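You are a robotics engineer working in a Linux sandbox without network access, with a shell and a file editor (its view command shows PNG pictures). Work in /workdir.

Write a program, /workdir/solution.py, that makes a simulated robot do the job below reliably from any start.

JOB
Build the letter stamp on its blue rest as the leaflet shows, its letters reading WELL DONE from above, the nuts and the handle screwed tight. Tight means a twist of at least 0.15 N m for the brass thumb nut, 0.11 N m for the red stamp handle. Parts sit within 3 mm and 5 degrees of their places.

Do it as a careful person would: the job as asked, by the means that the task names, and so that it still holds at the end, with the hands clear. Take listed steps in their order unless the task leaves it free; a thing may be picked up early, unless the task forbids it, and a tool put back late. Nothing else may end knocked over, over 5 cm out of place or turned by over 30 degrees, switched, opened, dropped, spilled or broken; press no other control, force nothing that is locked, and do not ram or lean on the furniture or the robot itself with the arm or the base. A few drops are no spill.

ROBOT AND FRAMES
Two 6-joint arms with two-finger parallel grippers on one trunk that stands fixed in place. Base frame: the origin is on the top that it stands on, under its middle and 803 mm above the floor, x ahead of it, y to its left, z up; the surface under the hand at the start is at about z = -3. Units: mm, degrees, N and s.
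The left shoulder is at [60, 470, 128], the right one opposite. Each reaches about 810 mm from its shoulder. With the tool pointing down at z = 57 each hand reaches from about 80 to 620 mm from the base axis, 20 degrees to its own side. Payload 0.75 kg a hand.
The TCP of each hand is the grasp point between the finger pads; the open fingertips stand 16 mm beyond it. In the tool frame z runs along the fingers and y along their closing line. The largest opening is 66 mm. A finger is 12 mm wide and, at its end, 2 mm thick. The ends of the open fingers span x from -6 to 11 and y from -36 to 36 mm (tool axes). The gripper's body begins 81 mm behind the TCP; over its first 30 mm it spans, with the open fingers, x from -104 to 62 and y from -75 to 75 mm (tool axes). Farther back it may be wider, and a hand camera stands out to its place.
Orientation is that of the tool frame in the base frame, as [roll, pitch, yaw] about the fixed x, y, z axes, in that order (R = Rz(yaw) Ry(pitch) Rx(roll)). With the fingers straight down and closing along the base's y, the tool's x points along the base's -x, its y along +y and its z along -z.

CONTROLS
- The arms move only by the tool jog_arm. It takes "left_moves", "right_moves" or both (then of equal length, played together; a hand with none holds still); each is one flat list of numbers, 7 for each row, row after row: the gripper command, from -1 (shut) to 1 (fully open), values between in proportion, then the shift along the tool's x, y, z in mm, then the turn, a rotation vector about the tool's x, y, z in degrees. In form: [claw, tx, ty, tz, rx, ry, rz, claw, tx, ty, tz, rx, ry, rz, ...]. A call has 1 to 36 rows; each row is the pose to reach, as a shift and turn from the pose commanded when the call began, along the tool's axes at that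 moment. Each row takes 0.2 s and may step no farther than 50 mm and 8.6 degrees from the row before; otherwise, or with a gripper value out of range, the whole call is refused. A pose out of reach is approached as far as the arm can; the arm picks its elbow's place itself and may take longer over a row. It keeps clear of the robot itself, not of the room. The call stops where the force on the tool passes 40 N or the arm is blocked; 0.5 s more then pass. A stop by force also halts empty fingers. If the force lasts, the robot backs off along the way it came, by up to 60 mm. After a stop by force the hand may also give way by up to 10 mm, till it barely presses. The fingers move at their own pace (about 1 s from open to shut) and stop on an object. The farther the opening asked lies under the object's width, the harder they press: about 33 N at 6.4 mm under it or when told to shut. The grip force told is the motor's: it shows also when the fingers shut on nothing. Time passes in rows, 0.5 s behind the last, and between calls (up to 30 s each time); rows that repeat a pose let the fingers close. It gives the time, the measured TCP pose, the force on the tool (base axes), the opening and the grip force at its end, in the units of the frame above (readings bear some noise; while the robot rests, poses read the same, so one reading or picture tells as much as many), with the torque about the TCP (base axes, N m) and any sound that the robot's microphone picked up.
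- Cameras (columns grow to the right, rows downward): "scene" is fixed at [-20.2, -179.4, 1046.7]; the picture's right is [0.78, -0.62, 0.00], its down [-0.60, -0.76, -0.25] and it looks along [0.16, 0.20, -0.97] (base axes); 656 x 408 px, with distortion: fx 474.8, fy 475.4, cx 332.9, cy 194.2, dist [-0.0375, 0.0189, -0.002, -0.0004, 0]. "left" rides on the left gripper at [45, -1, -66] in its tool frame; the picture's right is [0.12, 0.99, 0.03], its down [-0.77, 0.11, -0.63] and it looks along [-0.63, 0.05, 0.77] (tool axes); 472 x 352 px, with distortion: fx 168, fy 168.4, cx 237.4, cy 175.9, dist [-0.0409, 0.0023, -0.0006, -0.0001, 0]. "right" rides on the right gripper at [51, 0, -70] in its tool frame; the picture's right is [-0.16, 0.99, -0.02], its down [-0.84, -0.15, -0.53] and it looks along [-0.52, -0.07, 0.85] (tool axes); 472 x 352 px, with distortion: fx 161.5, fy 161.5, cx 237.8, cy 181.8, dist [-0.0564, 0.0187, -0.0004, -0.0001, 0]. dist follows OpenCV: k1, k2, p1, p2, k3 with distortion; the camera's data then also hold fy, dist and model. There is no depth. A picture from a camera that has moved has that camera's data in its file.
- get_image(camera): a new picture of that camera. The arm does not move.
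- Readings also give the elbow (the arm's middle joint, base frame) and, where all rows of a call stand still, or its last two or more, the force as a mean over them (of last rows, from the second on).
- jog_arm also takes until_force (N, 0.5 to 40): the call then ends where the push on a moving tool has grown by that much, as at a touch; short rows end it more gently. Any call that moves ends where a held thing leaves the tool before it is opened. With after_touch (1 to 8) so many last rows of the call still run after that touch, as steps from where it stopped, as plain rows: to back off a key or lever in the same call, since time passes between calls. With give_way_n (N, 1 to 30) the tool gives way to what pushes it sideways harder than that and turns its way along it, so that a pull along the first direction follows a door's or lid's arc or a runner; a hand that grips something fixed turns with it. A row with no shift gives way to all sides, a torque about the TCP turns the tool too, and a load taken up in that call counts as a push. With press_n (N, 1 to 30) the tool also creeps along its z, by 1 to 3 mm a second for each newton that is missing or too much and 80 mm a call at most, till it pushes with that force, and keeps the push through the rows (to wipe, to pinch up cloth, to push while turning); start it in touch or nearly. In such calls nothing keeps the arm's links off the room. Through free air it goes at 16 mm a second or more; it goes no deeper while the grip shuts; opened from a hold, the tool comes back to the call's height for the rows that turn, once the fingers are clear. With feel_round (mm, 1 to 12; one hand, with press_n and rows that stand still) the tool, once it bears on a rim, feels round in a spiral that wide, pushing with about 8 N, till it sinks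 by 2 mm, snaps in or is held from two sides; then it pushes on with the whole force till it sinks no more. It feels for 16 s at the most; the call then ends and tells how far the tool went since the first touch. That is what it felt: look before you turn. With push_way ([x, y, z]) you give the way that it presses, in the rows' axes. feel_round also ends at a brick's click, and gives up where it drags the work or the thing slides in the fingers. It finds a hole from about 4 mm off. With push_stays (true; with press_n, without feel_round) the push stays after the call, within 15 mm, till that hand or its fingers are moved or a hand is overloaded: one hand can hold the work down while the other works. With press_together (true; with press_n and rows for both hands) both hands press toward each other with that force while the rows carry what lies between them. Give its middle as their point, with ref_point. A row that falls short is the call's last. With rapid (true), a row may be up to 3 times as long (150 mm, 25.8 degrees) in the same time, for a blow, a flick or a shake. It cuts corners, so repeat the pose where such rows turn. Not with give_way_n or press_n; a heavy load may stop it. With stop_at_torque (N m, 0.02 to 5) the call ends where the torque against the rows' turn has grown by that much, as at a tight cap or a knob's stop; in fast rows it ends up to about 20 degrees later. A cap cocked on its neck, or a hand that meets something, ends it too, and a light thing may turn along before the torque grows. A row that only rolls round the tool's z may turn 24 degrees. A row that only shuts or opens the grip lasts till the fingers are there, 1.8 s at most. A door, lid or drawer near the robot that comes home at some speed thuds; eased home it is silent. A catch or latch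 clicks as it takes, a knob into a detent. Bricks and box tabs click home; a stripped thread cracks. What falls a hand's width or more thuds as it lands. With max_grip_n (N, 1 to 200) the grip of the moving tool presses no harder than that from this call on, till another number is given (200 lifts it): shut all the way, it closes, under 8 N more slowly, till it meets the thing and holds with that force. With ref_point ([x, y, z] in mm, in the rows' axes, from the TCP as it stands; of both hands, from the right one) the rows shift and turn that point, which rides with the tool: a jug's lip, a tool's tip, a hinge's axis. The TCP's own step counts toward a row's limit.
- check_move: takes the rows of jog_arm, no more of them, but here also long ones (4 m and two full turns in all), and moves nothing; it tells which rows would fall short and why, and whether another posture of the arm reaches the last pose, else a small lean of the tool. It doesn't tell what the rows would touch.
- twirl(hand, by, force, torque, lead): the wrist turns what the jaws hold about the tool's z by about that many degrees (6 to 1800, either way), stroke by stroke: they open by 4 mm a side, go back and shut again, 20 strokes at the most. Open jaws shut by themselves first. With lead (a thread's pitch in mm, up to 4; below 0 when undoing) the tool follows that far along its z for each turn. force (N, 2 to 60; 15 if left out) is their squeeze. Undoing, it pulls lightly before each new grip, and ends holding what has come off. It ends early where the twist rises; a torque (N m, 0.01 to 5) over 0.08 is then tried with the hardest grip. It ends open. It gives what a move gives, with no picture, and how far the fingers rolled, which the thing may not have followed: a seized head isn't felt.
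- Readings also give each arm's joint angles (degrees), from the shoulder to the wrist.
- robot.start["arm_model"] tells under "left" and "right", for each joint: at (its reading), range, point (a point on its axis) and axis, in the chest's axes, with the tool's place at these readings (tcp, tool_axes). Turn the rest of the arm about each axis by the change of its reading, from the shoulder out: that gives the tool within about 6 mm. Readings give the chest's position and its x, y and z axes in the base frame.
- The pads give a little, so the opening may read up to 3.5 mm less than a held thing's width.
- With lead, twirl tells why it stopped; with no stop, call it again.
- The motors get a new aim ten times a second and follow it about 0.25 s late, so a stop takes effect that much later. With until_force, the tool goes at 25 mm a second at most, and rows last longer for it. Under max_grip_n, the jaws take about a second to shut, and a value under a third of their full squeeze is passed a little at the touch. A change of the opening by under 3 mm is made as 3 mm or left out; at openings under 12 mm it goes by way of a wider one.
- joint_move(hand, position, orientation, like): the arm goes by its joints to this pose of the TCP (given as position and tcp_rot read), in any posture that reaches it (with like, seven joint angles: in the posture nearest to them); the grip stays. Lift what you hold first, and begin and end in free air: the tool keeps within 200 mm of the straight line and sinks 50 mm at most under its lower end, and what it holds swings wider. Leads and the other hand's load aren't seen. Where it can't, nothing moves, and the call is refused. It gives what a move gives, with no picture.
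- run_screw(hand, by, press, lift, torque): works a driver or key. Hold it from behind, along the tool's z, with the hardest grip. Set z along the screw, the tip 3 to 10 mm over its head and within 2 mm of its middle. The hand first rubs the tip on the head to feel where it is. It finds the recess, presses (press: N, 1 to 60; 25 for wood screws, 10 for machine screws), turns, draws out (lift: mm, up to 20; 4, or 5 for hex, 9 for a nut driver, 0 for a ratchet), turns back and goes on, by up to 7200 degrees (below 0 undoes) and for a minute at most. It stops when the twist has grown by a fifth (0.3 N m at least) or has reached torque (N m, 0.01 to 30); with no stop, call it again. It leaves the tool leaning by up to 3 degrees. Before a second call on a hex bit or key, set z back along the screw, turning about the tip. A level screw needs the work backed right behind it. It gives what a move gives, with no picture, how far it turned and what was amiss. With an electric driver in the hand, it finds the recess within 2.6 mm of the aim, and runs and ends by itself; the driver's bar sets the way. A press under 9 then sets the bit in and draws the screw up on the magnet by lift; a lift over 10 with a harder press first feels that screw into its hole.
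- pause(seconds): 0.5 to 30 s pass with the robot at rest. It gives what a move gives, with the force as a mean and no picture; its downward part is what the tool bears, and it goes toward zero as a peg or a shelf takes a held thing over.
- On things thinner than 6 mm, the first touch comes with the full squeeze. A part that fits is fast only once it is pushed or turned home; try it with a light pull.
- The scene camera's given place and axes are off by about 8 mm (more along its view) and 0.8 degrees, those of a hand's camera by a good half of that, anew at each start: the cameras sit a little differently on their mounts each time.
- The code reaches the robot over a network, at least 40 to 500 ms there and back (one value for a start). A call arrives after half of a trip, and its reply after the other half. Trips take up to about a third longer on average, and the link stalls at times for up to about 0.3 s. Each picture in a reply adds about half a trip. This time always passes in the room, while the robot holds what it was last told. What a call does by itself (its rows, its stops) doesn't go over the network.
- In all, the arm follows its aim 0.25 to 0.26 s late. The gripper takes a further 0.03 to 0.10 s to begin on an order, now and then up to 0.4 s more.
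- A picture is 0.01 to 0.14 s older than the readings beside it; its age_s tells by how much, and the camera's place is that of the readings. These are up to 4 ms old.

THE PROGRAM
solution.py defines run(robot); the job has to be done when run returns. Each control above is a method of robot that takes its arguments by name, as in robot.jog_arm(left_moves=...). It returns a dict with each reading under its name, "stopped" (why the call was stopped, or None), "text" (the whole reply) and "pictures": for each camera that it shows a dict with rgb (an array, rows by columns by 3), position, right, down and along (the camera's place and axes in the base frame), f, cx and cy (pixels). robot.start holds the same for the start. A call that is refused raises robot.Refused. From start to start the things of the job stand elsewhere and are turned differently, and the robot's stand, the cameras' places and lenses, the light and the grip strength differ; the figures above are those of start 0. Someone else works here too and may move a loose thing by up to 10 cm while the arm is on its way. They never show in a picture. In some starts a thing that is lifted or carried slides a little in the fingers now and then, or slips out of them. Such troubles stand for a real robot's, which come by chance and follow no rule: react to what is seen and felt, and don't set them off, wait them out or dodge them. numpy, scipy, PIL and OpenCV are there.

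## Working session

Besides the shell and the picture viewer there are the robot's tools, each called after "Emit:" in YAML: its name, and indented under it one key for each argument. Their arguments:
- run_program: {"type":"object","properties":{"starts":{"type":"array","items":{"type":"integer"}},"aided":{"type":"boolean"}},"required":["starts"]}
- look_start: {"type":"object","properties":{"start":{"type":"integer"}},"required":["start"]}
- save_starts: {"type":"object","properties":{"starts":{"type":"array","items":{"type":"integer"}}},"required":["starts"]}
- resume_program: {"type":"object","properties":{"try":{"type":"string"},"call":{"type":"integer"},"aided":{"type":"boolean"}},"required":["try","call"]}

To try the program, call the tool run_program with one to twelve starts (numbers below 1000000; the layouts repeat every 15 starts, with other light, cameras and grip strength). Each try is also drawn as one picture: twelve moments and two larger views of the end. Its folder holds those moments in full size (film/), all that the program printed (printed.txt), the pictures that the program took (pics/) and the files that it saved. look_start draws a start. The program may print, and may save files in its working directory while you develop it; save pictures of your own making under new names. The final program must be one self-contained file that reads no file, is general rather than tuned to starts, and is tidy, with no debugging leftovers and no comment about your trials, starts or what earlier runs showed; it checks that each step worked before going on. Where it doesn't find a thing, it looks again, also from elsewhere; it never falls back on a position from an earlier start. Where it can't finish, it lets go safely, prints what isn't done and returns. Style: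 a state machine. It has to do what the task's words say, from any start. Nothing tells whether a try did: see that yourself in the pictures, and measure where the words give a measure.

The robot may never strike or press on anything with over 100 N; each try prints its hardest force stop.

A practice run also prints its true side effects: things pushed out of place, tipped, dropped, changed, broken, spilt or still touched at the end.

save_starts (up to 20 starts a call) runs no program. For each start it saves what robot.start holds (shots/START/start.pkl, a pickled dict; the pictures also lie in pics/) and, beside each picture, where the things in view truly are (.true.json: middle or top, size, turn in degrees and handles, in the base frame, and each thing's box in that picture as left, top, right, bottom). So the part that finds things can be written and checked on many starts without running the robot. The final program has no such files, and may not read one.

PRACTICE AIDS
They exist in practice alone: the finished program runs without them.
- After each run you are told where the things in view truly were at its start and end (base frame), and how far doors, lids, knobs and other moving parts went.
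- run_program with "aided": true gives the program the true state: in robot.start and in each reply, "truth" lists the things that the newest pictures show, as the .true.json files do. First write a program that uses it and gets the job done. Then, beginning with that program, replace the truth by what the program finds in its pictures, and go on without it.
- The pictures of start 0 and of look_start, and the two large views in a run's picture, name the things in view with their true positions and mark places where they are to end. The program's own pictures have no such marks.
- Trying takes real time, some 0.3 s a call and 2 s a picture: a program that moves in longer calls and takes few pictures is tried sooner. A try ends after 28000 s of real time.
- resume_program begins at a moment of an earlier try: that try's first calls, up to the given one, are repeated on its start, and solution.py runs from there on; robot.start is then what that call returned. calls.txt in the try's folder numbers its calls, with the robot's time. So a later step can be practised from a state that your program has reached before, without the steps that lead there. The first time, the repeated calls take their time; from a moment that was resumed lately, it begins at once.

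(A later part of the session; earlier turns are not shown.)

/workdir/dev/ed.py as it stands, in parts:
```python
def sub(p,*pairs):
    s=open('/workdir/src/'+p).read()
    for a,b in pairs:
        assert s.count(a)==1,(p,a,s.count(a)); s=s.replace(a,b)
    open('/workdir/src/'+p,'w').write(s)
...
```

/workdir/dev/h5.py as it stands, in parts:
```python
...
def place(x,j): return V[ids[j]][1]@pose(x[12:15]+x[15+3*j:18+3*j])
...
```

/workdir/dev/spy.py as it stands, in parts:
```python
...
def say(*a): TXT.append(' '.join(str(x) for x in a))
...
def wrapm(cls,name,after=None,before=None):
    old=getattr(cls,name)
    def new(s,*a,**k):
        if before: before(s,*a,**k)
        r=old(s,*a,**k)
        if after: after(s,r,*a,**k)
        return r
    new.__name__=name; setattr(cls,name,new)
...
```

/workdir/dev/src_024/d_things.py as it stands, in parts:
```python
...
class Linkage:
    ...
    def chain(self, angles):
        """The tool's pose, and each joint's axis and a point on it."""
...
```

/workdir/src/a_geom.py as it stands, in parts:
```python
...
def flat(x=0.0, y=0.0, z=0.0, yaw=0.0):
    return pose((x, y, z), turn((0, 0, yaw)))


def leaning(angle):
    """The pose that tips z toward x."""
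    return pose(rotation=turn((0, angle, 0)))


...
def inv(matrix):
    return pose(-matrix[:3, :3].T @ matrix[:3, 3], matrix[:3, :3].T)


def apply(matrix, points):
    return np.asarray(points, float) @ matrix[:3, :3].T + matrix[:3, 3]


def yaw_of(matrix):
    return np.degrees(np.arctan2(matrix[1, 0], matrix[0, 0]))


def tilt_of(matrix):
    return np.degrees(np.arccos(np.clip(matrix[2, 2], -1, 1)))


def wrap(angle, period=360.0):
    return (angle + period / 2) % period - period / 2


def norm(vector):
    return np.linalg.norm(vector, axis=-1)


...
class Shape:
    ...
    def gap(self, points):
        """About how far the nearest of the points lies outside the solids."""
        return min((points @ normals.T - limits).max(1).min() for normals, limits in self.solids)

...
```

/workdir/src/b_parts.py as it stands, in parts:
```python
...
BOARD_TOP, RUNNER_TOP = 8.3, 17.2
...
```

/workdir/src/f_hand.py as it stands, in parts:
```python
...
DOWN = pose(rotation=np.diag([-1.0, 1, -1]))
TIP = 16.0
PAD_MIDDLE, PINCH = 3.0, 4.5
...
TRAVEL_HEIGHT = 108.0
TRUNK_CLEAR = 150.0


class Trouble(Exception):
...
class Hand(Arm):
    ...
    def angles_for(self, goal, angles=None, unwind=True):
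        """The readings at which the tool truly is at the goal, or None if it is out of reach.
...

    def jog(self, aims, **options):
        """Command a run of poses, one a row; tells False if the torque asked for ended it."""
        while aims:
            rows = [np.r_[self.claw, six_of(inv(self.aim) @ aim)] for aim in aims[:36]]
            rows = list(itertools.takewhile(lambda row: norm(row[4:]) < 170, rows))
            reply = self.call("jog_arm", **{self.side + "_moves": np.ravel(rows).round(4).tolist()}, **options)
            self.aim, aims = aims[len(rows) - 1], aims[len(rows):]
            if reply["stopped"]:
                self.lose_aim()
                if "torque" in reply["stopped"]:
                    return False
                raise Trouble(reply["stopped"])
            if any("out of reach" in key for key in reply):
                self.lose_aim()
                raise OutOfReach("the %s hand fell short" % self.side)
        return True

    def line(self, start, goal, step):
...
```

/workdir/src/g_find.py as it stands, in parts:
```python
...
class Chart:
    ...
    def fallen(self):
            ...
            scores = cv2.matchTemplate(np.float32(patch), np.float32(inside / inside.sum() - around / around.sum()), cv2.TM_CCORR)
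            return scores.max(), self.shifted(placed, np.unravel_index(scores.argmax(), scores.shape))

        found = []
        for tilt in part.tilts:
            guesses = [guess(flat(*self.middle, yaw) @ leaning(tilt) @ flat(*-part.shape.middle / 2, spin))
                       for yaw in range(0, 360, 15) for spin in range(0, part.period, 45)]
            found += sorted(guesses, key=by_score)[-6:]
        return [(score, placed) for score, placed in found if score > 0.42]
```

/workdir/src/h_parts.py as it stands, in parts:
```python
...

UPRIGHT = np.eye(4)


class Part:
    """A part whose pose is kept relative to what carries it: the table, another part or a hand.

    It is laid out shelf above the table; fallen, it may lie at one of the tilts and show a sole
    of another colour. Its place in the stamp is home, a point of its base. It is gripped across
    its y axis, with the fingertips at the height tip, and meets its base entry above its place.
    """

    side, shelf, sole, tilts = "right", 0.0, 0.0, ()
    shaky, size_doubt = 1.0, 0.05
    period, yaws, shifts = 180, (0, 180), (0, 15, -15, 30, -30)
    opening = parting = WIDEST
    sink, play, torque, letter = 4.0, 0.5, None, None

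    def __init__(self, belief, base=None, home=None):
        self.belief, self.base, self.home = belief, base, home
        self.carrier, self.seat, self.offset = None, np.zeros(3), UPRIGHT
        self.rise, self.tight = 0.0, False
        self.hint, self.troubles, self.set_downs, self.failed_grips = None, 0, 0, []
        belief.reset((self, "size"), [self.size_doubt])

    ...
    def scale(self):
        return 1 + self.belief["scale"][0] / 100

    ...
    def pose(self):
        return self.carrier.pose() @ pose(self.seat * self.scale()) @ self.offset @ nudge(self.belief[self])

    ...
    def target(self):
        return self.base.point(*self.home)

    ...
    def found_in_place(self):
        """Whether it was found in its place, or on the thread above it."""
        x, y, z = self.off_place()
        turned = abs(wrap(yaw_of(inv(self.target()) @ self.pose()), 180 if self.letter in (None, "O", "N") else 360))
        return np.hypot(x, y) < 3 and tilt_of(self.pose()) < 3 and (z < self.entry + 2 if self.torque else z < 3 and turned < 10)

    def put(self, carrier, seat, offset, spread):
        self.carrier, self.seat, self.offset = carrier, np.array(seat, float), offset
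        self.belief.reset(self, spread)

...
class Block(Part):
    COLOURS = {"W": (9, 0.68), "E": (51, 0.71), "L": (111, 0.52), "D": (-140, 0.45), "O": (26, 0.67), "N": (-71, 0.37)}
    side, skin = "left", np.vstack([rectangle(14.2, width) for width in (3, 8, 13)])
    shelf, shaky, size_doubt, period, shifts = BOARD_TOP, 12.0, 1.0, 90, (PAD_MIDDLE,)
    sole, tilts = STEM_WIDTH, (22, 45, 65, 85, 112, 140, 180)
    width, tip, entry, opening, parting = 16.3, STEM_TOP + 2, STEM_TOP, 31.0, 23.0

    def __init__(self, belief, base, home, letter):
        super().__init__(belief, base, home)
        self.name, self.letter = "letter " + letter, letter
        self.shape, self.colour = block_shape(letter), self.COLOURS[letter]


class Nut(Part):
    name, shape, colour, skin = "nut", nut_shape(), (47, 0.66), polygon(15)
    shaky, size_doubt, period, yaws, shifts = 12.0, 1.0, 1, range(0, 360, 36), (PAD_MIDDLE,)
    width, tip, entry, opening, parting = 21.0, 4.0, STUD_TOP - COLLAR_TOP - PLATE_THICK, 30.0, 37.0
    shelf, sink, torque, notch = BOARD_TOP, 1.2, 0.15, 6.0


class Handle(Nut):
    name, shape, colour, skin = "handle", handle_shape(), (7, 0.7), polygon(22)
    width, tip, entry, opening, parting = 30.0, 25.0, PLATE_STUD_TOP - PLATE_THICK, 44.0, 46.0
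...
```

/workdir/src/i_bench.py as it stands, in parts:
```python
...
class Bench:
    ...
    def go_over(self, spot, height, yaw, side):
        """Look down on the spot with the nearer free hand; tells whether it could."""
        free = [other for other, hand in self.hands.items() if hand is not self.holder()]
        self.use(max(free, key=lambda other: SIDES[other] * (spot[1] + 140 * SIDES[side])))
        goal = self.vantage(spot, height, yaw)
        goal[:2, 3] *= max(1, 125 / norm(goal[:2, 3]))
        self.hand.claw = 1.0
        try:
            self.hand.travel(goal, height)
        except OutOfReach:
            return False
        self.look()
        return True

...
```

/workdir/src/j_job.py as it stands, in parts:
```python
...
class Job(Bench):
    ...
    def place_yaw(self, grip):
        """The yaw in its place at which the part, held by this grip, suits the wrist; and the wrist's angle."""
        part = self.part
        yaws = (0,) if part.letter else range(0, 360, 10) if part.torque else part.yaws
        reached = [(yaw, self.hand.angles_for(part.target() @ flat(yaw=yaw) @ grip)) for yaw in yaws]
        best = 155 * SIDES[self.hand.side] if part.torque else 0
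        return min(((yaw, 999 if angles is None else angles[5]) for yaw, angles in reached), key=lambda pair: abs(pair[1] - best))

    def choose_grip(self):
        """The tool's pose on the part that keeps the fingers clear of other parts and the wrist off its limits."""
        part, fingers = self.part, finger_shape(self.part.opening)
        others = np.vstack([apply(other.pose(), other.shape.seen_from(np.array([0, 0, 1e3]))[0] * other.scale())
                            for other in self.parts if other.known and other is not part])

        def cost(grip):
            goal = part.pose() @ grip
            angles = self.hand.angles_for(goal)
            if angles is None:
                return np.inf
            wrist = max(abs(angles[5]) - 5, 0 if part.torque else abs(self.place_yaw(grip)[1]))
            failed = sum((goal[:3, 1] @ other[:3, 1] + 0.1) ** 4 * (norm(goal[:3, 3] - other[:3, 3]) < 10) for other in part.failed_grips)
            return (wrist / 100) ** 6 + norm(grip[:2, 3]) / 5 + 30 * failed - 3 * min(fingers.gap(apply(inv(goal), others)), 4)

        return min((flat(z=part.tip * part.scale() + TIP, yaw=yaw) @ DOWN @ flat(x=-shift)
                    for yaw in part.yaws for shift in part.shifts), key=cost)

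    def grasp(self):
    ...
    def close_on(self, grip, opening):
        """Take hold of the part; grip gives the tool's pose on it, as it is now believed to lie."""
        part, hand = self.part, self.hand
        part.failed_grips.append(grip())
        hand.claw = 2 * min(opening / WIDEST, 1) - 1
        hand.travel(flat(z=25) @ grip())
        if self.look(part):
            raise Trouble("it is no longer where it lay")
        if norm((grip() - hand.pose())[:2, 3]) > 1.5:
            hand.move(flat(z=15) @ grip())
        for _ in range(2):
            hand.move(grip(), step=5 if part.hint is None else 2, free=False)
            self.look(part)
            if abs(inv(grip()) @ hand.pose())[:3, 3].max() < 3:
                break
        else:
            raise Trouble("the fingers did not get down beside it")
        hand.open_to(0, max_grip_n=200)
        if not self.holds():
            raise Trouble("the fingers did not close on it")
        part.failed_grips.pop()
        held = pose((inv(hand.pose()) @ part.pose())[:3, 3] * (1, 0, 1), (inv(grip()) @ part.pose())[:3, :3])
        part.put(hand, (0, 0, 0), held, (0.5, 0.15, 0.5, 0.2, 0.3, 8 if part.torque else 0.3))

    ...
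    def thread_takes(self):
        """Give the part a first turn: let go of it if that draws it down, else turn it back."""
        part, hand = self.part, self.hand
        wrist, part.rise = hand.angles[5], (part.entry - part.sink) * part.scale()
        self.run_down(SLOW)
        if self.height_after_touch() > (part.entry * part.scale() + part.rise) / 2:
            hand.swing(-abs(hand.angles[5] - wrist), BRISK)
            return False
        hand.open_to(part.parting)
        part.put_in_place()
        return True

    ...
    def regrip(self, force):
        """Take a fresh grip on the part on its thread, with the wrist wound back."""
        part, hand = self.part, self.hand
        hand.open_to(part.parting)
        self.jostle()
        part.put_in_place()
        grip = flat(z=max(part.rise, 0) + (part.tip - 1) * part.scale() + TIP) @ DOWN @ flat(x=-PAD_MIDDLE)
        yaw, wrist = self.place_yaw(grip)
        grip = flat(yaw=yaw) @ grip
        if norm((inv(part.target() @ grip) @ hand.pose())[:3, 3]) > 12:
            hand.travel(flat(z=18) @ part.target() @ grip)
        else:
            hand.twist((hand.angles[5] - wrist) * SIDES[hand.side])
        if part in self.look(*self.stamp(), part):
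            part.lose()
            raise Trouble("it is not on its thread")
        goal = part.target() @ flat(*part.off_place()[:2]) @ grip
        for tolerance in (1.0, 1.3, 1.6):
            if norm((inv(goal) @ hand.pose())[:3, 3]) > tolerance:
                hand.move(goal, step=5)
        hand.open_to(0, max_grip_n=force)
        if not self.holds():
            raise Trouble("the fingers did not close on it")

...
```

```bash
cd /workdir && export OMP_NUM_THREADS=1; python - <<'E'
exec(open('/workdir/dev/ed.py').read())
sub('g_find.py',("if score > 0.42]","if score > 0.56]"))
sub('f_hand.py',
("TRUNK_CLEAR = 150.0\n","TRUNK_CLEAR = 150.0\nSHOULDER_CLEAR = (0, 55, 125, 160, 180), (138, 181, 181, 158, 164)\n"),
("""    def jog(self, aims, **options):
        \"\"\"Command a run of poses, one a row; tells False if the torque asked for ended it.\"\"\"""",
"""    def cramped(self, angles):
        \"\"\"By how much the gripper's body would be too near its shoulder, which depends on the wrist's angle.\"\"\"
        tool = self.linkage.chain(angles)[0]
        least = np.interp(abs(wrap(angles[5] + 10)), *SHOULDER_CLEAR) * min(1, 1.09 - tool[2, 3] / 400)
        return max(0, least - norm((apply(tool, (0, 0, -110)) - self.linkage.points[0])[:2]))

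    def jog(self, aims, **options):
        \"\"\"Command a run of poses, one a row; a torque asked for may end it early.\"\"\""""),
("""                    return False
                raise Trouble""","""                    return
                raise Trouble"""),
("""fell short" % self.side)
        return True
""","""fell short" % self.side)
"""))
sub('h_parts.py',
("UPRIGHT = np.eye(4)\n\n\n",""),("np.zeros(3), UPRIGHT","np.zeros(3), pose()"),
("period, yaws, shifts = 180, (0, 180), (0, 15, -15, 30, -30)","period, turns = 180, (0, 180)"),
("""Its place in the stamp is home, a point of its base. It is gripped across
    its y axis, with the fingertips at the height tip, and meets its base entry above its place.""",
"""Its place in the stamp is home, a point of its base, at any of its turns.
    It is gripped with the fingertips at the height tip, and meets its base entry above its place."""),
("""        turned = abs(wrap(yaw_of(inv(self.target()) @ self.pose()), 180 if self.letter in (None, "O", "N") else 360))
""","""        turned = abs(wrap(yaw_of(inv(self.target()) @ self.pose()) - np.array(self.turns))).min()
"""),
("""    def put(self, carrier""","""    def grip(self, yaw, shift=PAD_MIDDLE, lean=0.0):
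        return flat(z=self.tip * self.scale(), yaw=yaw) @ leaning(lean) @ DOWN @ flat(-shift, 0, -TIP)

    def grips(self):
        \"\"\"The tool's possible poses on the part, each with a cost.\"\"\"
        return [(self.grip(yaw, shift), abs(shift) / 5) for yaw in (0, 180) for shift in (0, 15, -15, 30, -30)]

    def put(self, carrier"""),
("shelf, shaky, size_doubt, period, shifts = BOARD_TOP, 12.0, 1.0, 90, (PAD_MIDDLE,)","shelf, shaky, size_doubt, period = BOARD_TOP, 12.0, 1.0, 90"),
("""self.COLOURS[letter]
""","""self.COLOURS[letter]
        self.turns = (0, 180) if letter in "ON" else (0,)

    def grips(self):
        \"\"\"Held by its letter's left and right, it has to be set down and taken afresh.\"\"\"
        return [(self.grip(yaw, lean=lean), 28 * (yaw % 180 > 0) + abs(lean) / 2) for yaw in range(0, 360, 90) for lean in (0, 7, -7)]
"""),
("shaky, size_doubt, period, yaws, shifts = 12.0, 1.0, 1, range(0, 360, 36), (PAD_MIDDLE,)","shaky, size_doubt, period, turns = 12.0, 1.0, 1, range(0, 360, 10)"),
("""BOARD_TOP, 1.2, 0.15, 6.0
""","""BOARD_TOP, 1.2, 0.15, 6.0

    def grips(self):
        return [(self.grip(yaw), yaw % 36 > 0) for yaw in range(0, 360, 12)]
"""))
sub('i_bench.py',
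("""        goal[:2, 3] *= max(1, 125 / norm(goal[:2, 3]))
""","""        for post, least in ((np.zeros(2), 125), (self.hand.linkage.points[0, :2], 162)):
            goal[:2, 3] = post + (goal[:2, 3] - post) * max(1, least / norm(goal[:2, 3] - post))
"""))
sub('j_job.py',
("""        yaws = (0,) if part.letter else range(0, 360, 10) if part.torque else part.yaws
""",""),("grip)) for yaw in yaws]","grip)) for yaw in part.turns]"),
("""        def cost(grip):
""","""        def cost(grip, own):
"""),
("""0 if part.torque else abs(self.place_yaw(grip)[1]))""","""0 if part.torque or abs(grip[1, 1]) < 0.5 else abs(self.place_yaw(grip)[1]))"""),
("""            return (wrist / 100) ** 6 + norm(grip[:2, 3]) / 5 + 30 * failed - 3 * min(fingers.gap(apply(inv(goal), others)), 4)

        return min((flat(z=part.tip * part.scale() + TIP, yaw=yaw) @ DOWN @ flat(x=-shift)
                    for yaw in part.yaws for shift in part.shifts), key=cost)
""","""            gap = min(fingers.gap(apply(inv(goal), others)), 4)
            return own + (wrist / 100) ** 6 + 6 * self.hand.cramped(angles) + 30 * failed - 3 * gap

        return min(part.grips(), key=lambda option: cost(*option))[0]
"""),
("""part.opening)
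        return self.carry

""","""part.opening)
        return self.set_down if part.letter and abs(grip[1, 1]) < 0.5 else self.carry

"""),
("""        grip = flat(z=max(part.rise, 0) + (part.tip - 1) * part.scale() + TIP) @ DOWN @ flat(x=-PAD_MIDDLE)
""","""        grip = flat(z=max(part.rise, 0) - 1) @ part.grip(0)
"""))
E
cat >> dev/spy.py <<'E'
wrapm(Job,'choose_grip',lambda j,g:say('  grip yaw %.0f lean %.0f cramped %.0f'%(yaw_of(g@DOWN),tilt_of(g@DOWN),j.hand.cramped(j.hand.angles_for(j.part.pose()@g)))))
E
grep -n "yaws\|shifts\|UPRIGHT" src/*.py; python dev/build.py spy
```

```text
src/e_view.py:11:    slope tells how far each point moves across its edge, in pixels, when the thing shifts
1805 lines
```

Emit:
run_program:
  starts: [38,34,29]
  aided: true

```text
start 38: the program ran to its end; ended at 1789 s after 977 calls; force stops 0; side effects: none; picture: runs/032_start38/film.png
truly, at the start (base frame, mm): blue stamp rest middle [190.0, 16.0, 4.0], turned -70.0 degrees; white letter frame middle [69.0, -238.0, 28.0], turned 105.0 degrees; red letter block middle [16.0, 183.0, 14.0], turned 85.0 degrees; yellow letter block middle [75.0, 327.0, 14.0], turned -6.0 degrees; green letter block middle [72.0, 290.0, 14.0], turned 177.0 degrees; green letter block middle [62.0, 179.0, 14.0], turned -10.0 degrees; blue letter block middle [69.0, 253.0, 14.0], turned 85.0 degrees; orange letter block middle [65.0, 216.0, 14.0], turned -179.0 degrees; purple letter block middle [29.0, 331.0, 14.0], turned -2.0 degrees; yellow letter block middle [23.0, 257.0, 14.0], turned -9.0 degrees; brown back plate middle [141.0, -213.0, 18.0], turned 107.0 degrees; brass thumb nut middle [-3.0, -200.0, 7.0], turned 52.0 degrees; brass thumb nut middle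 [36.0, -317.0, 7.0], turned -167.0 degrees; red stamp handle middle [12.0, -254.0, 21.0], turned -16.0 degrees; pink stamp middle [398.0, -571.0, 13.0], turned -69.0 degrees; cream stamp middle [367.0, -576.0, 13.0], turned 117.0 degrees
truly, at the end (base frame, mm): blue stamp rest middle [190.0, 16.0, 4.0], turned -70.0 degrees; white letter frame middle [190.0, 17.0, 27.0], turned 110.0 degrees; brown back plate middle [189.0, 17.0, 37.0], turned 110.0 degrees; brass thumb nut middle [291.0, -140.0, 0.0], turned 53.0 degrees; brass thumb nut middle [172.0, 69.0, 42.0], turned 13.0 degrees; red stamp handle middle [12.0, -253.0, 21.0], turned -16.0 degrees; blank white sheet middle [285.0, 341.0, -6.0], its own corners [[204.0, 440.0, -4.0], [219.0, 231.0, -3.0], [366.0, 242.0, -6.0], [351.0, 451.0, -6.0]], 100% lying open; stamped sheet middle [316.0, -332.0, -6.0], its own corners [[218.0, -226.0, -4.0], [213.0, -438.0, -6.0], [418.0, -440.0, -3.0], [417.0, -225.0, -6.0]], 100% lying open; red ink pad lid middle [473.0, 370.0, 6.0], turned to -0.0 degrees (shut 0.0, open 178.0); red ink pad middle [473.0, 369.0, -1.0], turned -85.0 degrees; stamp parts board middle [83.0, -234.0, 2.0], turned -75.0 degrees; letter board middle [46.0, 255.0, 2.0], turned -95.0 degrees; black letter block middle [26.0, 294.0, 14.0], turned -95.0 degrees; yellow slip middle [256.0, 571.0, -6.0], its own corners [[207.0, 647.0, -3.0], [200.0, 499.0, -6.0], [304.0, 494.0, -3.0], [312.0, 642.0, -6.0]], 100% lying open; pink letter block middle [20.0, 221.0, 14.0], turned -95.0 degrees; violet ink pad lid middle [282.0, -587.0, 6.0], turned to -0.0 degrees (shut 0.0, open 178.0)
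truly, parts that move: red ink pad lid turns from 0 (shut) to 178 (open) degrees: -0 at the start, -0 to -0 on the way, -0 at the end; violet ink pad lid turns from 0 (shut) to 178 (open) degrees: -0 at the start, -0 to -0 on the way, -0 at the end
530 nut: it does not go into its place
606 nut: it does not go into its place
670 nut: the nut is nowhere to be seen
734 nut: the nut is nowhere to be seen
786 nut: the nut is nowhere to be seen
846 nut: the nut is nowhere to be seen
913 nut: the nut is nowhere to be seen
975 nut: the nut is nowhere to be seen
977 Not done: nut, handle.
calls 978 pics 365 (1834 201) real 2128 cpu 94

start 34: the program ran to its end; ended at 1321 s after 710 calls; force stops 4, the hardest at 49 N; side effects: word back is still touched; word nut is still touched; picture: runs/032_start34/film.png
truly, at the start (base frame, mm): blue stamp rest middle [143.0, 28.0, 1.0], turned -103.0 degrees; white letter frame middle [89.0, -247.0, 26.0], turned 100.0 degrees; red letter block middle [84.0, 323.0, 11.0], turned -93.0 degrees; yellow letter block middle [40.0, 245.0, 11.0], turned 0.0 degrees; green letter block middle [92.0, 171.0, 11.0], turned -179.0 degrees; green letter block middle [86.0, 285.0, 11.0], turned 93.0 degrees; blue letter block middle [88.0, 247.0, 11.0], turned -3.0 degrees; orange letter block middle [37.0, 321.0, 11.0], turned -173.0 degrees; purple letter block middle [90.0, 209.0, 11.0], turned 96.0 degrees; yellow letter block middle [44.0, 169.0, 11.0], turned -85.0 degrees; brown back plate middle [183.0, -229.0, 16.0], turned -88.0 degrees; brass thumb nut middle [12.0, -223.0, 4.0], turned 142.0 degrees; brass thumb nut middle [32.0, -316.0, 4.0], turned -5.0 degrees; red stamp handle middle [34.0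, -265.0, 19.0], turned -174.0 degrees; cream stamp middle [389.0, -520.0, 10.0], turned 104.0 degrees; cream stamp cap middle [389.0, -520.0, -4.0], turned 104.0 degrees
truly, at the end (base frame, mm): blue stamp rest middle [202.0, -4.0, 1.0], turned -97.0 degrees; white letter frame middle [232.0, -113.0, 26.0], turned 161.0 degrees; yellow letter block middle [252.0, -137.0, 9.0], turned -19.0 degrees; brown back plate middle [233.0, -113.0, 37.0], turned -18.0 degrees; brass thumb nut middle [290.0, -132.0, 35.0], turned 91.0 degrees; brass thumb nut middle [183.0, -97.0, 57.0], turned -172.0 degrees; red stamp handle middle [34.0, -265.0, 19.0], turned -174.0 degrees; blank white sheet middle [289.0, 328.0, -9.0], its own corners [[205.0, 426.0, -7.0], [225.0, 217.0, -6.0], [372.0, 231.0, -9.0], [352.0, 440.0, -9.0]], 100% lying open; red ink pad lid middle [453.0, 311.0, 2.0], turned to -0.0 degrees (shut 0.0, open 178.0); red ink pad middle [453.0, 310.0, -4.0], turned -78.0 degrees; stamp parts board middle [108.0, -248.0, -1.0], turned -77.0 degrees; stamped sheet middle [335.0, -344.0, -9.0], its own corners [[234.0, -240.0, -7.0], [235.0, -453.0, -9.0], [439.0, -450.0, -6.0], [434.0, -235.0, -9.0]], 100% lying open; letter board middle [65.0, 246.0, -1.0], turned -88.0 degrees; black letter block middle [39.0, 283.0, 11.0], turned -88.0 degrees; letter stamp leaflet middle [549.0, -10.0, 114.0], turned -92.0 degrees; pink letter block middle [43.0, 207.0, 11.0], turned -88.0 degrees
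truly, parts that move: red ink pad lid turns from 0 (shut) to 178 (open) degrees: -0 at the start, -0 to -0 on the way, -0 at the end
66 frame: the rest is no longer where it stood
94 frame: it did not stay in its place
382 nut: row 1 steps farther than a row can; nothing moved
440 nut: row 1 steps farther than a row can; nothing moved
499 nut: stopped in row 7 (right hand): the held thing left the tool; the commanded pose is now the measured one
591 nut: it does not go into its place
594 nut: stopped in row 12 (right hand): the force on the tool passed its limit at 48 N (the readings are from after the stop); the commanded pose is now the measured one
682 nut: it does not go into its place
685 nut: stopped in row 9 (right hand): the force on the tool passed its limit at 46 N (the readings are from after the stop); the commanded pose is now the measured one
689 nut: the rest is no longer where it stood
701 nut: stopped in row 10 (right hand): the force on the tool passed its limit at 49 N (the readings are from after the stop); the commanded pose is now the measured one
705 nut: the rest is no longer where it stood
708 nut: stopped in row 9 (right hand): the force on the tool passed its limit at 49 N (the readings are from after the stop); the commanded pose is now the measured one
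708 Not done: nut, handle.
calls 709 pics 228 (2245 132) real 2436 cpu 61

start 29: the program ran to its end; ended at 916 s after 444 calls; force stops 5, the hardest at 44 N; side effects: word back is still touched; word nut is still touched; picture: runs/032_start29/film.png
truly, at the start (base frame, mm): blue stamp rest middle [102.0, -15.0, 6.0], turned -90.0 degrees; white letter frame middle [77.0, -281.0, 31.0], turned 71.0 degrees; red letter block middle [122.0, 167.0, 16.0], turned -4.0 degrees; yellow letter block middle [72.0, 133.0, 16.0], turned -1.0 degrees; green letter block middle [84.0, 283.0, 16.0], turned -3.0 degrees; green letter block middle [131.0, 280.0, 16.0], turned -1.0 degrees; blue letter block middle [120.0, 129.0, 16.0], turned -95.0 degrees; orange letter block middle [78.0, 208.0, 16.0], turned 88.0 degrees; purple letter block middle [125.0, 204.0, 16.0], turned 86.0 degrees; yellow letter block middle [129.0, 242.0, 16.0], turned -2.0 degrees; brown back plate middle [166.0, -296.0, 20.0], turned 84.0 degrees; brass thumb nut middle [45.0, -195.0, 9.0], turned -94.0 degrees; brass thumb nut middle [5.0, -301.0, 9.0], turned 129.0 degrees; red stamp handle middle [25.0, -248.0, 23.0], turned -78.0 degrees; letter stamp leaflet middle [476.0, -9.0, 120.0], turned -83.0 degrees; red ink pad lid middle [459.0, 350.0, 8.0], turned to -0.0 degrees (shut 0.0, open 178.0)
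truly, at the end (base frame, mm): blue stamp rest middle [136.0, -21.0, 6.0], turned -88.0 degrees; white letter frame middle [237.0, -151.0, 18.0], turned 25.0 degrees; red letter block middle [270.0, -154.0, 7.0], turned -155.0 degrees; green letter block middle [234.0, -170.0, 8.0], turned -156.0 degrees; green letter block middle [217.0, -178.0, 9.0], turned -155.0 degrees; yellow letter block middle [253.0, -162.0, 8.0], turned -155.0 degrees; brown back plate middle [239.0, -149.0, 32.0], turned 25.0 degrees; brass thumb nut middle [290.0, -127.0, 37.0], turned 126.0 degrees; brass thumb nut middle [5.0, -301.0, 9.0], turned 129.0 degrees; red stamp handle middle [25.0, -248.0, 24.0], turned -78.0 degrees; blank white sheet middle [290.0, 305.0, -5.0], its own corners [[209.0, 405.0, -2.0], [224.0, 195.0, -1.0], [371.0, 206.0, -5.0], [356.0, 415.0, -5.0]], 100% lying open; letter stamp leaflet middle [476.0, -9.0, 120.0], turned -83.0 degrees; red ink pad lid middle [459.0, 350.0, 8.0], turned to -0.0 degrees (shut 0.0, open 178.0); red ink pad middle [460.0, 349.0, 1.0], turned -38.0 degrees; black letter block middle [81.0, 247.0, 16.0], turned -94.0 degrees; letter board middle [102.0, 208.0, 4.0], turned -94.0 degrees
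truly, parts that move: red ink pad lid turns from 0 (shut) to 178 (open) degrees: -0 at the start, -0 to -0 on the way, -0 at the end
345 nut: it is not on its thread
403 nut: stopped in row 12 (right hand): the force on the tool passed its limit at 40 N (the readings are from after the stop); the commanded pose is now the measured one
405 nut: stopped in row 10 (right hand): the force on the tool passed its limit at 44 N (the readings are from after the stop); the commanded pose is now the measured one
409 nut: the rest is no longer where it stood
421 nut: stopped in row 12 (right hand): the force on the tool passed its limit at 40 N (the readings are from after the stop); the commanded pose is now the measured one
425 nut: the rest is no longer where it stood
437 nut: stopped in row 11 (right hand): the force on the tool passed its limit at 40 N (the readings are from after the stop); the commanded pose is now the measured one
441 nut: the rest is no longer where it stood
444 nut: stopped in row 11 (right hand): the force on the tool passed its limit at 44 N (the readings are from after the stop); the commanded pose is now the measured one
444 Not done: nut, nut, handle.
calls 445 pics 160 (1321 102) real 1463 cpu 41
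```

```bash
cd /workdir && f=runs/032_start29/say.txt; n=$(grep -n "^GRASP nut" $f | head -1 | cut -d: -f1); sed -n "$((n-12)),$((n+125))p" $f | cut -c1-175
```

```text
  go 306 r (132 -25 64) err (0.7 -1.7 -0.9) 0.2 F (-1 -4 0) j7 -10
  go 307 r (131 -23 64) err (-0.6 0.3 -0.8) 0.2 F (1 -4 -1) j7 -10
  go 308 r (131 -24 58) err (-0.3 -0.3 -0.2) 0.3 F (1 2 1) j7 -10
 look 309 pl:136/0.79/1.1 re:43/0.36/3.3 re:43/0.35/0.5 MISSING ['rest'] hand (-0.4 -0.0 -15.7) 0.5 off (0.5 -0.2 11.9)
PUSH_HOME plate t=584 s=0.981
  go 310 r (132 -24 46) err (0.3 -0.2 1.7) 0.4 F (0 -2 6) j7 -10
 look 311 pl:129/0.74/0.9m0.3 re:42/0.58/0.8 re:80/0.32/2.4 fr:31/0.64/1.2 hand (-0.4 -0.0 -15.8) 0.5 off (0.4 -0.2 0.6)
RELEASE plate t=586 s=0.981
  claw 312 66 66.0 0.1
  go 313 r (132 -25 89) err (0.2 -0.3 -0.0) 0.3 F (-0 -0 -2) j7 -10
 look 314 re:200/0.72/2.6 fr:30/0.63/1.5 pl:166/0.81/1.7m0.5 off (-0.5 -0.5 0.2)
SNAP 314
GRASP nut t=590 s=0.981
  grip yaw 108 lean 0 cramped 0
  go 315 r (40 -194 48) err (-0.7 0.3 -0.0) 0.4 F (0 0 2) j7 -9
 look 316 nu:55/0.69/1.5
  go 317 r (41 -195 23) err (0.0 -0.3 0.9) 0.3 F (0 -0 2) j7 -11
 look 318 nu:56/0.68/1.6
  claw 319 0 21.4 33.2
CARRY nut t=601 s=0.981
  go 320 r (41 -195 48) err (0.0 0.3 0.5) 0.1 F (0 0 -3) j7 -11
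  go 322 r (128 30 101) err (-0.5 -0.5 -0.1) 0.3 F (-0 0 2) j7 -157
 look 323 nu:46/0.69/2.1 re:192/0.67/3.9 re:201/0.64/2.6 fr:66/0.71/3.7 fr:58/0.69/1.4 pl:104/0.77/3.4m0.3 hand (-2.0 0.1 -20.9) 0.1 off (1.4 -0.3 42.3)
SEAT nut t=614 s=0.982
  go 324 r (129 31 72) err (0.4 0.0 -1.3) 0.1 F (0 0 2) j7 -159
 look 325 nu:46/0.66/1.0 re:153/0.57/1.4 re:153/0.57/1.2 fr:42/0.68/4.1 fr:43/0.69/0.5 pl:94/0.81/2.8 hand (-2.0 0.1 -20.9) 0.1 off (0.2 0.1 13.6)
  go 326 r (129 31 69) err (0.0 -0.6 -1.2) 0.2 F (-1 -0 0) j7 -158
  go 327 r (129 31 69) err (0.4 -0.5 -0.5) 0.2 F (0 2 -2) j7 -158
  go 328 r (129 33 69) err (0.5 1.5 0.0) 0.4 F (-1 2 -2) j7 -158
  go 329 r (129 32 67) err (0.2 1.2 4.3) 0.4 F (0 -0 8) j7 -158
 look 330 nu:46/0.66/1.6 re:150/0.58/1.9 re:151/0.55/0.9 fr:40/0.69/1.6 pl:92/0.81/2.9 hand (-2.0 0.1 -20.9) 0.1 off (-1.0 0.2 8.3)
  go 331 r (128 30 74) err (-0.7 -1.2 -0.1) 0.2 F (-0 0 -2) j7 -158
 look 332 nu:46/0.72/1.2 re:154/0.59/1.2 re:155/0.58/1.0 fr:44/0.70/1.1 pl:96/0.80/1.2m0.3 hand (-2.0 0.1 -20.9) 0.1 off (1.2 -0.7 15.1)
  go 333 r (131 30 70) err (1.5 -1.2 -0.0) 0.3 F (-0 0 2) j7 -157
  go 334 r (129 30 69) err (0.4 -1.2 -0.9) 0.3 F (-0 -5 -2) j7 -157
  go 335 r (130 32 69) err (1.0 0.3 0.1) 0.1 F (-1 -6 0) j7 -157
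  go 336 r (130 33 66) err (1.3 1.8 3.4) 0.5 F (1 2 11) j7 -157
 look 337 nu:43/0.69/4.7 nu:44/0.69/4.3 re:151/0.58/1.5 re:151/0.56/0.9 fr:40/0.70/1.1 pl:90/0.83/1.9 hand (-2.0 0.4 -20.6) 2.1 off (-1.3 2.0 7.7)
  twist 339 325 j7 167.7 M 0.03 lag -0.4 w 21.4 F (3 8 -1) (7.4 -0.9 24.9)
 look 340 nu:46/0.69/3.4 re:174/0.68/1.4 fr:42/0.69/1.9 pl:124/0.81/3.3m0.6 hand (-1.9 0.4 -20.3) 2.5 off (-0.7 9.0 4.9)
  claw 341 37 37.5 0.1
SCREW nut t=645 s=0.982
  claw 342 37 37.5 0.0
  twist 344 -327 j7 -158.5 M 0.02 lag -0.4 w 37.5 F (2 5 0) (7.1 0.0 26.3)
 look 345 re:149/0.63/1.7 fr:48/0.77/3.1 pl:105/0.76/2.8 nu:64/0.14/3.4m0.1 nu:46/0.22/4.0m0.2 MISSING ['nut'] off (0.0 0.0 5.4)
!! nut: it is not on its thread
RECOVER nut t=651 s=0.982
  claw 346 38 37.5 0.0
  go 347 r (136 34 110) err (-0.1 0.8 2.0) 0.2 F (0 0 -2) j7 -159
SNAP 347
FIND nut
  go 349 r (139 45 130) err (0.3 -0.4 0.2) 0.4 F (-2 -7 -2) j7 32
 look 350 | guess 0.58@140,36 0.19@151,41 0.17@152,32
  go 351 r (150 49 96) err (0.2 0.4 1.1) 0.2 F (1 2 1) j7 32
 look 352 | guess 0.56@140,38 0.17@151,41 0.16@153,34 nu:52/0.60/3.0
  go 353 r (137 51 93) err (0.9 -0.9 -2.0) 0.4 F (-0 -5 -1) j7 -22
 look 354 off (-3.1 11.6 0.9)
 look 355 nu:55/0.57/3.2m0.6 nu:50/0.58/2.5 off (-2.6 11.2 2.4)
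FOUND nut (140.0 36.9 40.7) 3 tilt 0
GRASP nut t=672 s=0.982
  grip yaw 36 lean 0 cramped 0
  go 356 r (143 38 86) err (0.6 -0.4 0.4) 0.2 F (1 0 2) j7 44
 look 357 nu:48/0.59/3.6 nu:49/0.59/3.4 off (-2.7 11.4 2.1)
  go 358 r (143 38 59) err (0.1 -0.5 -1.3) 0.1 F (-0 1 2) j7 44
 look 359 nu:57/0.45/3.9m0.5 nu:61/0.41/2.3m0.5 off (-2.8 11.4 2.2)
  claw 360 0 20.8 33.3
CARRY nut t=685 s=0.982
  go 361 r (143 38 83) err (0.2 -0.3 -1.0) 0.1 F (-0 0 -4) j7 44
  go 363 r (127 31 98) err (-1.3 -0.7 -1.3) 0.3 F (-0 1 0) j7 -155
 look 364 nu:46/0.47/1.7 nu:46/0.63/4.5 re:195/0.53/1.2 re:170/0.61/1.0 fr:67/0.56/4.4 fr:67/0.56/2.0 pl:99/0.78/1.8m0.6 hand (-3.3 1.0 -20.1) 8.2 off (0.3 -0.0 40.3)
SEAT nut t=699 s=0.982
  go 365 r (130 33 72) err (1.0 0.4 -0.4) 0.1 F (-1 -4 -1) j7 -158
 look 366 nu:46/0.64/3.1 re:174/0.66/1.1 fr:68/0.82/2.3 pl:76/0.77/1.0 hand (-3.3 1.2 -20.3) 9.5 off (0.0 0.7 13.8)
  go 367 r (130 34 69) err (0.2 0.9 -0.3) 0.1 F (-1 -6 -1) j7 -158
  go 368 r (130 33 69) err (0.2 -0.1 -0.2) 0.2 F (3 7 -0) j7 -158
  go 369 r (130 33 66) err (0.2 -0.3 3.9) 0.4 F (0 0 13) j7 -158
 look 370 nu:46/0.67/2.1 re:163/0.62/1.2 fr:36/0.71/1.1 pl:73/0.82/0.8 hand (-3.4 1.2 -20.3) 10.0 off (0.3 -0.1 7.5)
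  twist 372 326 j7 167.6 M 0.01 lag -0.7 w 20.8 F (2 3 2) (5.8 -3.3 27.2)
 look 373 nu:46/0.66/2.1 re:163/0.65/0.9 fr:41/0.61/1.2 fr:42/0.64/1.7 pl:116/0.77/1.3m0.4 hand (-3.3 1.2 -20.5) 9.8 off (1.3 3.6 6.8)
  twist 375 -325 j7 -157.3 M -0.02 lag -0.8 w 20.8 F (0 6 -0) (4.4 -2.7 27.9)
  go 376 r (130 32 74) err (0.8 -1.1 0.8) 0.1 F (-1 -7 -1) j7 -158
 look 377 nu:46/0.65/1.8 re:169/0.62/1.2 re:169/0.62/1.0 fr:37/0.70/1.5 pl:76/0.78/1.2 hand (-3.4 1.2 -20.5) 10.0 off (1.1 0.3 15.7)
  go 378 r (130 33 70) err (0.4 -0.2 -0.1) 0.3 F (-0 2 1) j7 -157
  go 379 r (130 33 66) err (0.5 0.1 3.7) 0.1 F (1 2 12) j7 -158
 look 380 nu:46/0.62/1.9 nu:46/0.60/1.6 re:191/0.62/0.8 fr:32/0.66/1.1 pl:73/0.83/0.6 hand (-3.4 1.2 -20.4) 10.3 off (-0.1 0.5 7.4)
  twist 382 326 j7 167.6 M 0.01 lag -0.7 w 20.8 F (2 5 3) (7.1 -1.6 27.2)
 look 383 nu:46/0.64/1.8 re:168/0.65/1.5 fr:40/0.61/1.2 fr:60/0.47/1.1 pl:117/0.80/1.3m0.4 hand (-3.4 1.2 -20.5) 10.1 off (-0.2 5.1 6.8)
  twist 385 -325 j7 -157.2 M 0.01 lag -0.7 w 20.8 F (2 7 0) (6.1 -0.6 27.5)
  go 386 r (130 33 73) err (1.2 -0.6 -0.1) 0.2 F (0 -1 -2) j7 -157
 look 387 nu:46/0.66/1.7 re:152/0.61/1.4 re:153/0.61/0.9 fr:32/0.63/1.7 pl:75/0.76/1.6m0.0 hand (-3.4 1.2 -20.5) 10.2 off (0.4 0.4 14.9)
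  go 388 r (130 33 70) err (0.3 -0.4 -0.1) 0.2 F (0 0 2) j7 -157
  go 389 r (129 33 66) err (-0.1 -0.4 3.5) 0.2 F (0 -2 7) j7 -158
 look 390 nu:46/0.65/1.8 re:167/0.64/1.5 fr:32/0.66/1.1 pl:74/0.83/1.1 hand (-3.5 1.2 -20.4) 10.3 off (0.5 -0.5 7.2)
  twist 392 326 j7 167.5 M -0.06 lag -0.6 w 20.8 F (2 2 3) (5.5 -3.0 27.1)
 look 393 nu:46/0.68/1.8 re:161/0.66/1.3 fr:41/0.71/0.9 pl:115/0.76/1.3m0.3 hand (-3.5 1.2 -20.5) 10.2 off (0.9 3.4 6.7)
  twist 395 -325 j7 -157.4 M 0.01 lag -0.5 w 20.8 F (1 7 0) (2.5 -1.9 27.5)
  go 396 r (131 33 72) err (0.3 -0.2 -2.0) 0.1 F (-2 -7 -1) j7 -158
 look 397 nu:45/0.60/1.5 nu:45/0.63/2.0 re:185/0.65/1.2 fr:33/0.64/1.1 pl:74/0.77/2.3 hand (-3.4 1.2 -20.6) 10.2 off (0.6 0.9 12.8)
  go 398 r (131 33 71) err (0.7 0.3 0.4) 0.2 F (2 7 -0) j7 -158
  go 399 r (131 32 68) err (0.3 -0.9 -1.3) 0.1 F (0 2 2) j7 -158
  go 400 r (130 33 69) err (-0.1 -0.1 0.0) 0.1 F (-1 -6 -1) j7 -158
  go 401 r (130 33 66) err (-0.3 0.2 3.1) 0.2 F (1 1 13) j7 -158
 look 402 nu:46/0.63/1.8 re:166/0.60/1.1 re:165/0.60/0.9 fr:32/0.62/1.0 fr:37/0.67/0.9 pl:73/0.83/5.3 pl:73/0.84/1.8 hand (-3.5 1.2 -20.4) 10.3 off (-1.9 0.2 6.9)
   # 403 {'stopped': 'stopped in row 12 (right hand): the force on the tool passed its limit at 40 N ('}
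!! nut: stopped in row 12 (right hand): the force on the tool passed its limit at 40 N (the readings are from after the stop); the commanded pose is now the measured one
RECOVER nut t=782 s=0.982
SET_DOWN nut t=782 s=0.982
  go 404 r (234 -132 48) err (2.9 3.0 7.0) 1.4 F (0 -3 19) j7 -33
   # 405 {'stopped': 'stopped in row 10 (right hand): the force on the tool passed its limit at 44 N ('}
!! nut: stopped in row 10 (right hand): the force on the tool passed its limit at 44 N (the readings are from after the stop); the commanded pose is now the measured one
RECOVER nut t=792 s=0.982
CARRY nut t=792 s=0.982
  go 406 r (236 -129 64) err (-0.8 -2.4 -5.1) 1.0 F (0 1 -6) j7 -32
  go 408 r (129 31 103) err (-1.0 0.2 1.1) 0.3 F (1 2 -0) j7 -157
 look 409 nu:46/0.15/1.8m0.2 nu:49/0.59/1.8 re:221/0.27/1.8 re:227/0.29/1.0 fr:136/0.04/1.2 fr:134/0.10/3.2 pl:70/0.22/1.7m0.1 pl:127/0.15/2.0m0.1 MISSING ['rest', 'frame', 'p
!! nut: the rest is no longer where it stood
RECOVER nut t=803 s=0.982
FIND rest
  go 411 r (280 -311 135) err (-0.1 -0.6 0.4) 0.3 F (2 2 -2) j7 37
  go 412 l (148 -25 127) err (1.4 -0.2 -3.3) 0.4 F (-1 6 -2) j7 75
 look 413 | guess 0.68@131,-22 0.25@85,-20 0.20@87,-66
  go 414 l (148 -24 115) err (1.2 -1.7 0.1) 0.2 F (2 -7 0) j7 75
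 look 415 | guess 0.68@131,-22 re:266/0.76/2.0
  go 416 l (141 -11 113) err (0.4 -1.2 -2.4) 0.2 F (0 -3 -1) j7 130
 look 417
 look 418 re:186/0.86/2.8
FOUND rest (131.6 -23.1 -5.6) -88 tilt 0
  go 419 l (280 311 134) err (0.2 0.6 -1.0) 0.4 F (2 -3 0) j7 31
SET_DOWN nut t=816 s=0.982
  go 420 r (234 -132 44) err (2.0 2.9 8.0) 1.2 F (0 -2 12) j7 -32
   # 421 {'stopped': 'stopped in row 12 (right hand): the force on the tool passed its limit at 40 N ('}
!! nut: stopped in row 12 (right hand): the force on the tool passed its limit at 40 N (the readings are from after the stop); the commanded pose is now the measured one
RECOVER nut t=841 s=0.982
CARRY nut t=841 s=0.982
  go 422 r (237 -126 65) err (-1.1 -2.5 -4.4) 0.9 F (-1 -1 -5) j7 -32
  go 424 r (128 33 97) err (-1.0 1.0 0.7) 0.6 F (-1 2 -1) j7 -157
 look 425 nu:50/0.59/1.7 nu:50/0.56/0.9 re:209/0.26/0.7 re:216/0.23/1.0 fr:131/0.08/1.0 fr:124/0.07/1.6 pl:84/0.16/0.6m0.1 pl:123/0.17/3.2m0.1 MISSING ['rest', 'frame', 'plate
!! nut: the rest is no longer where it stood
```

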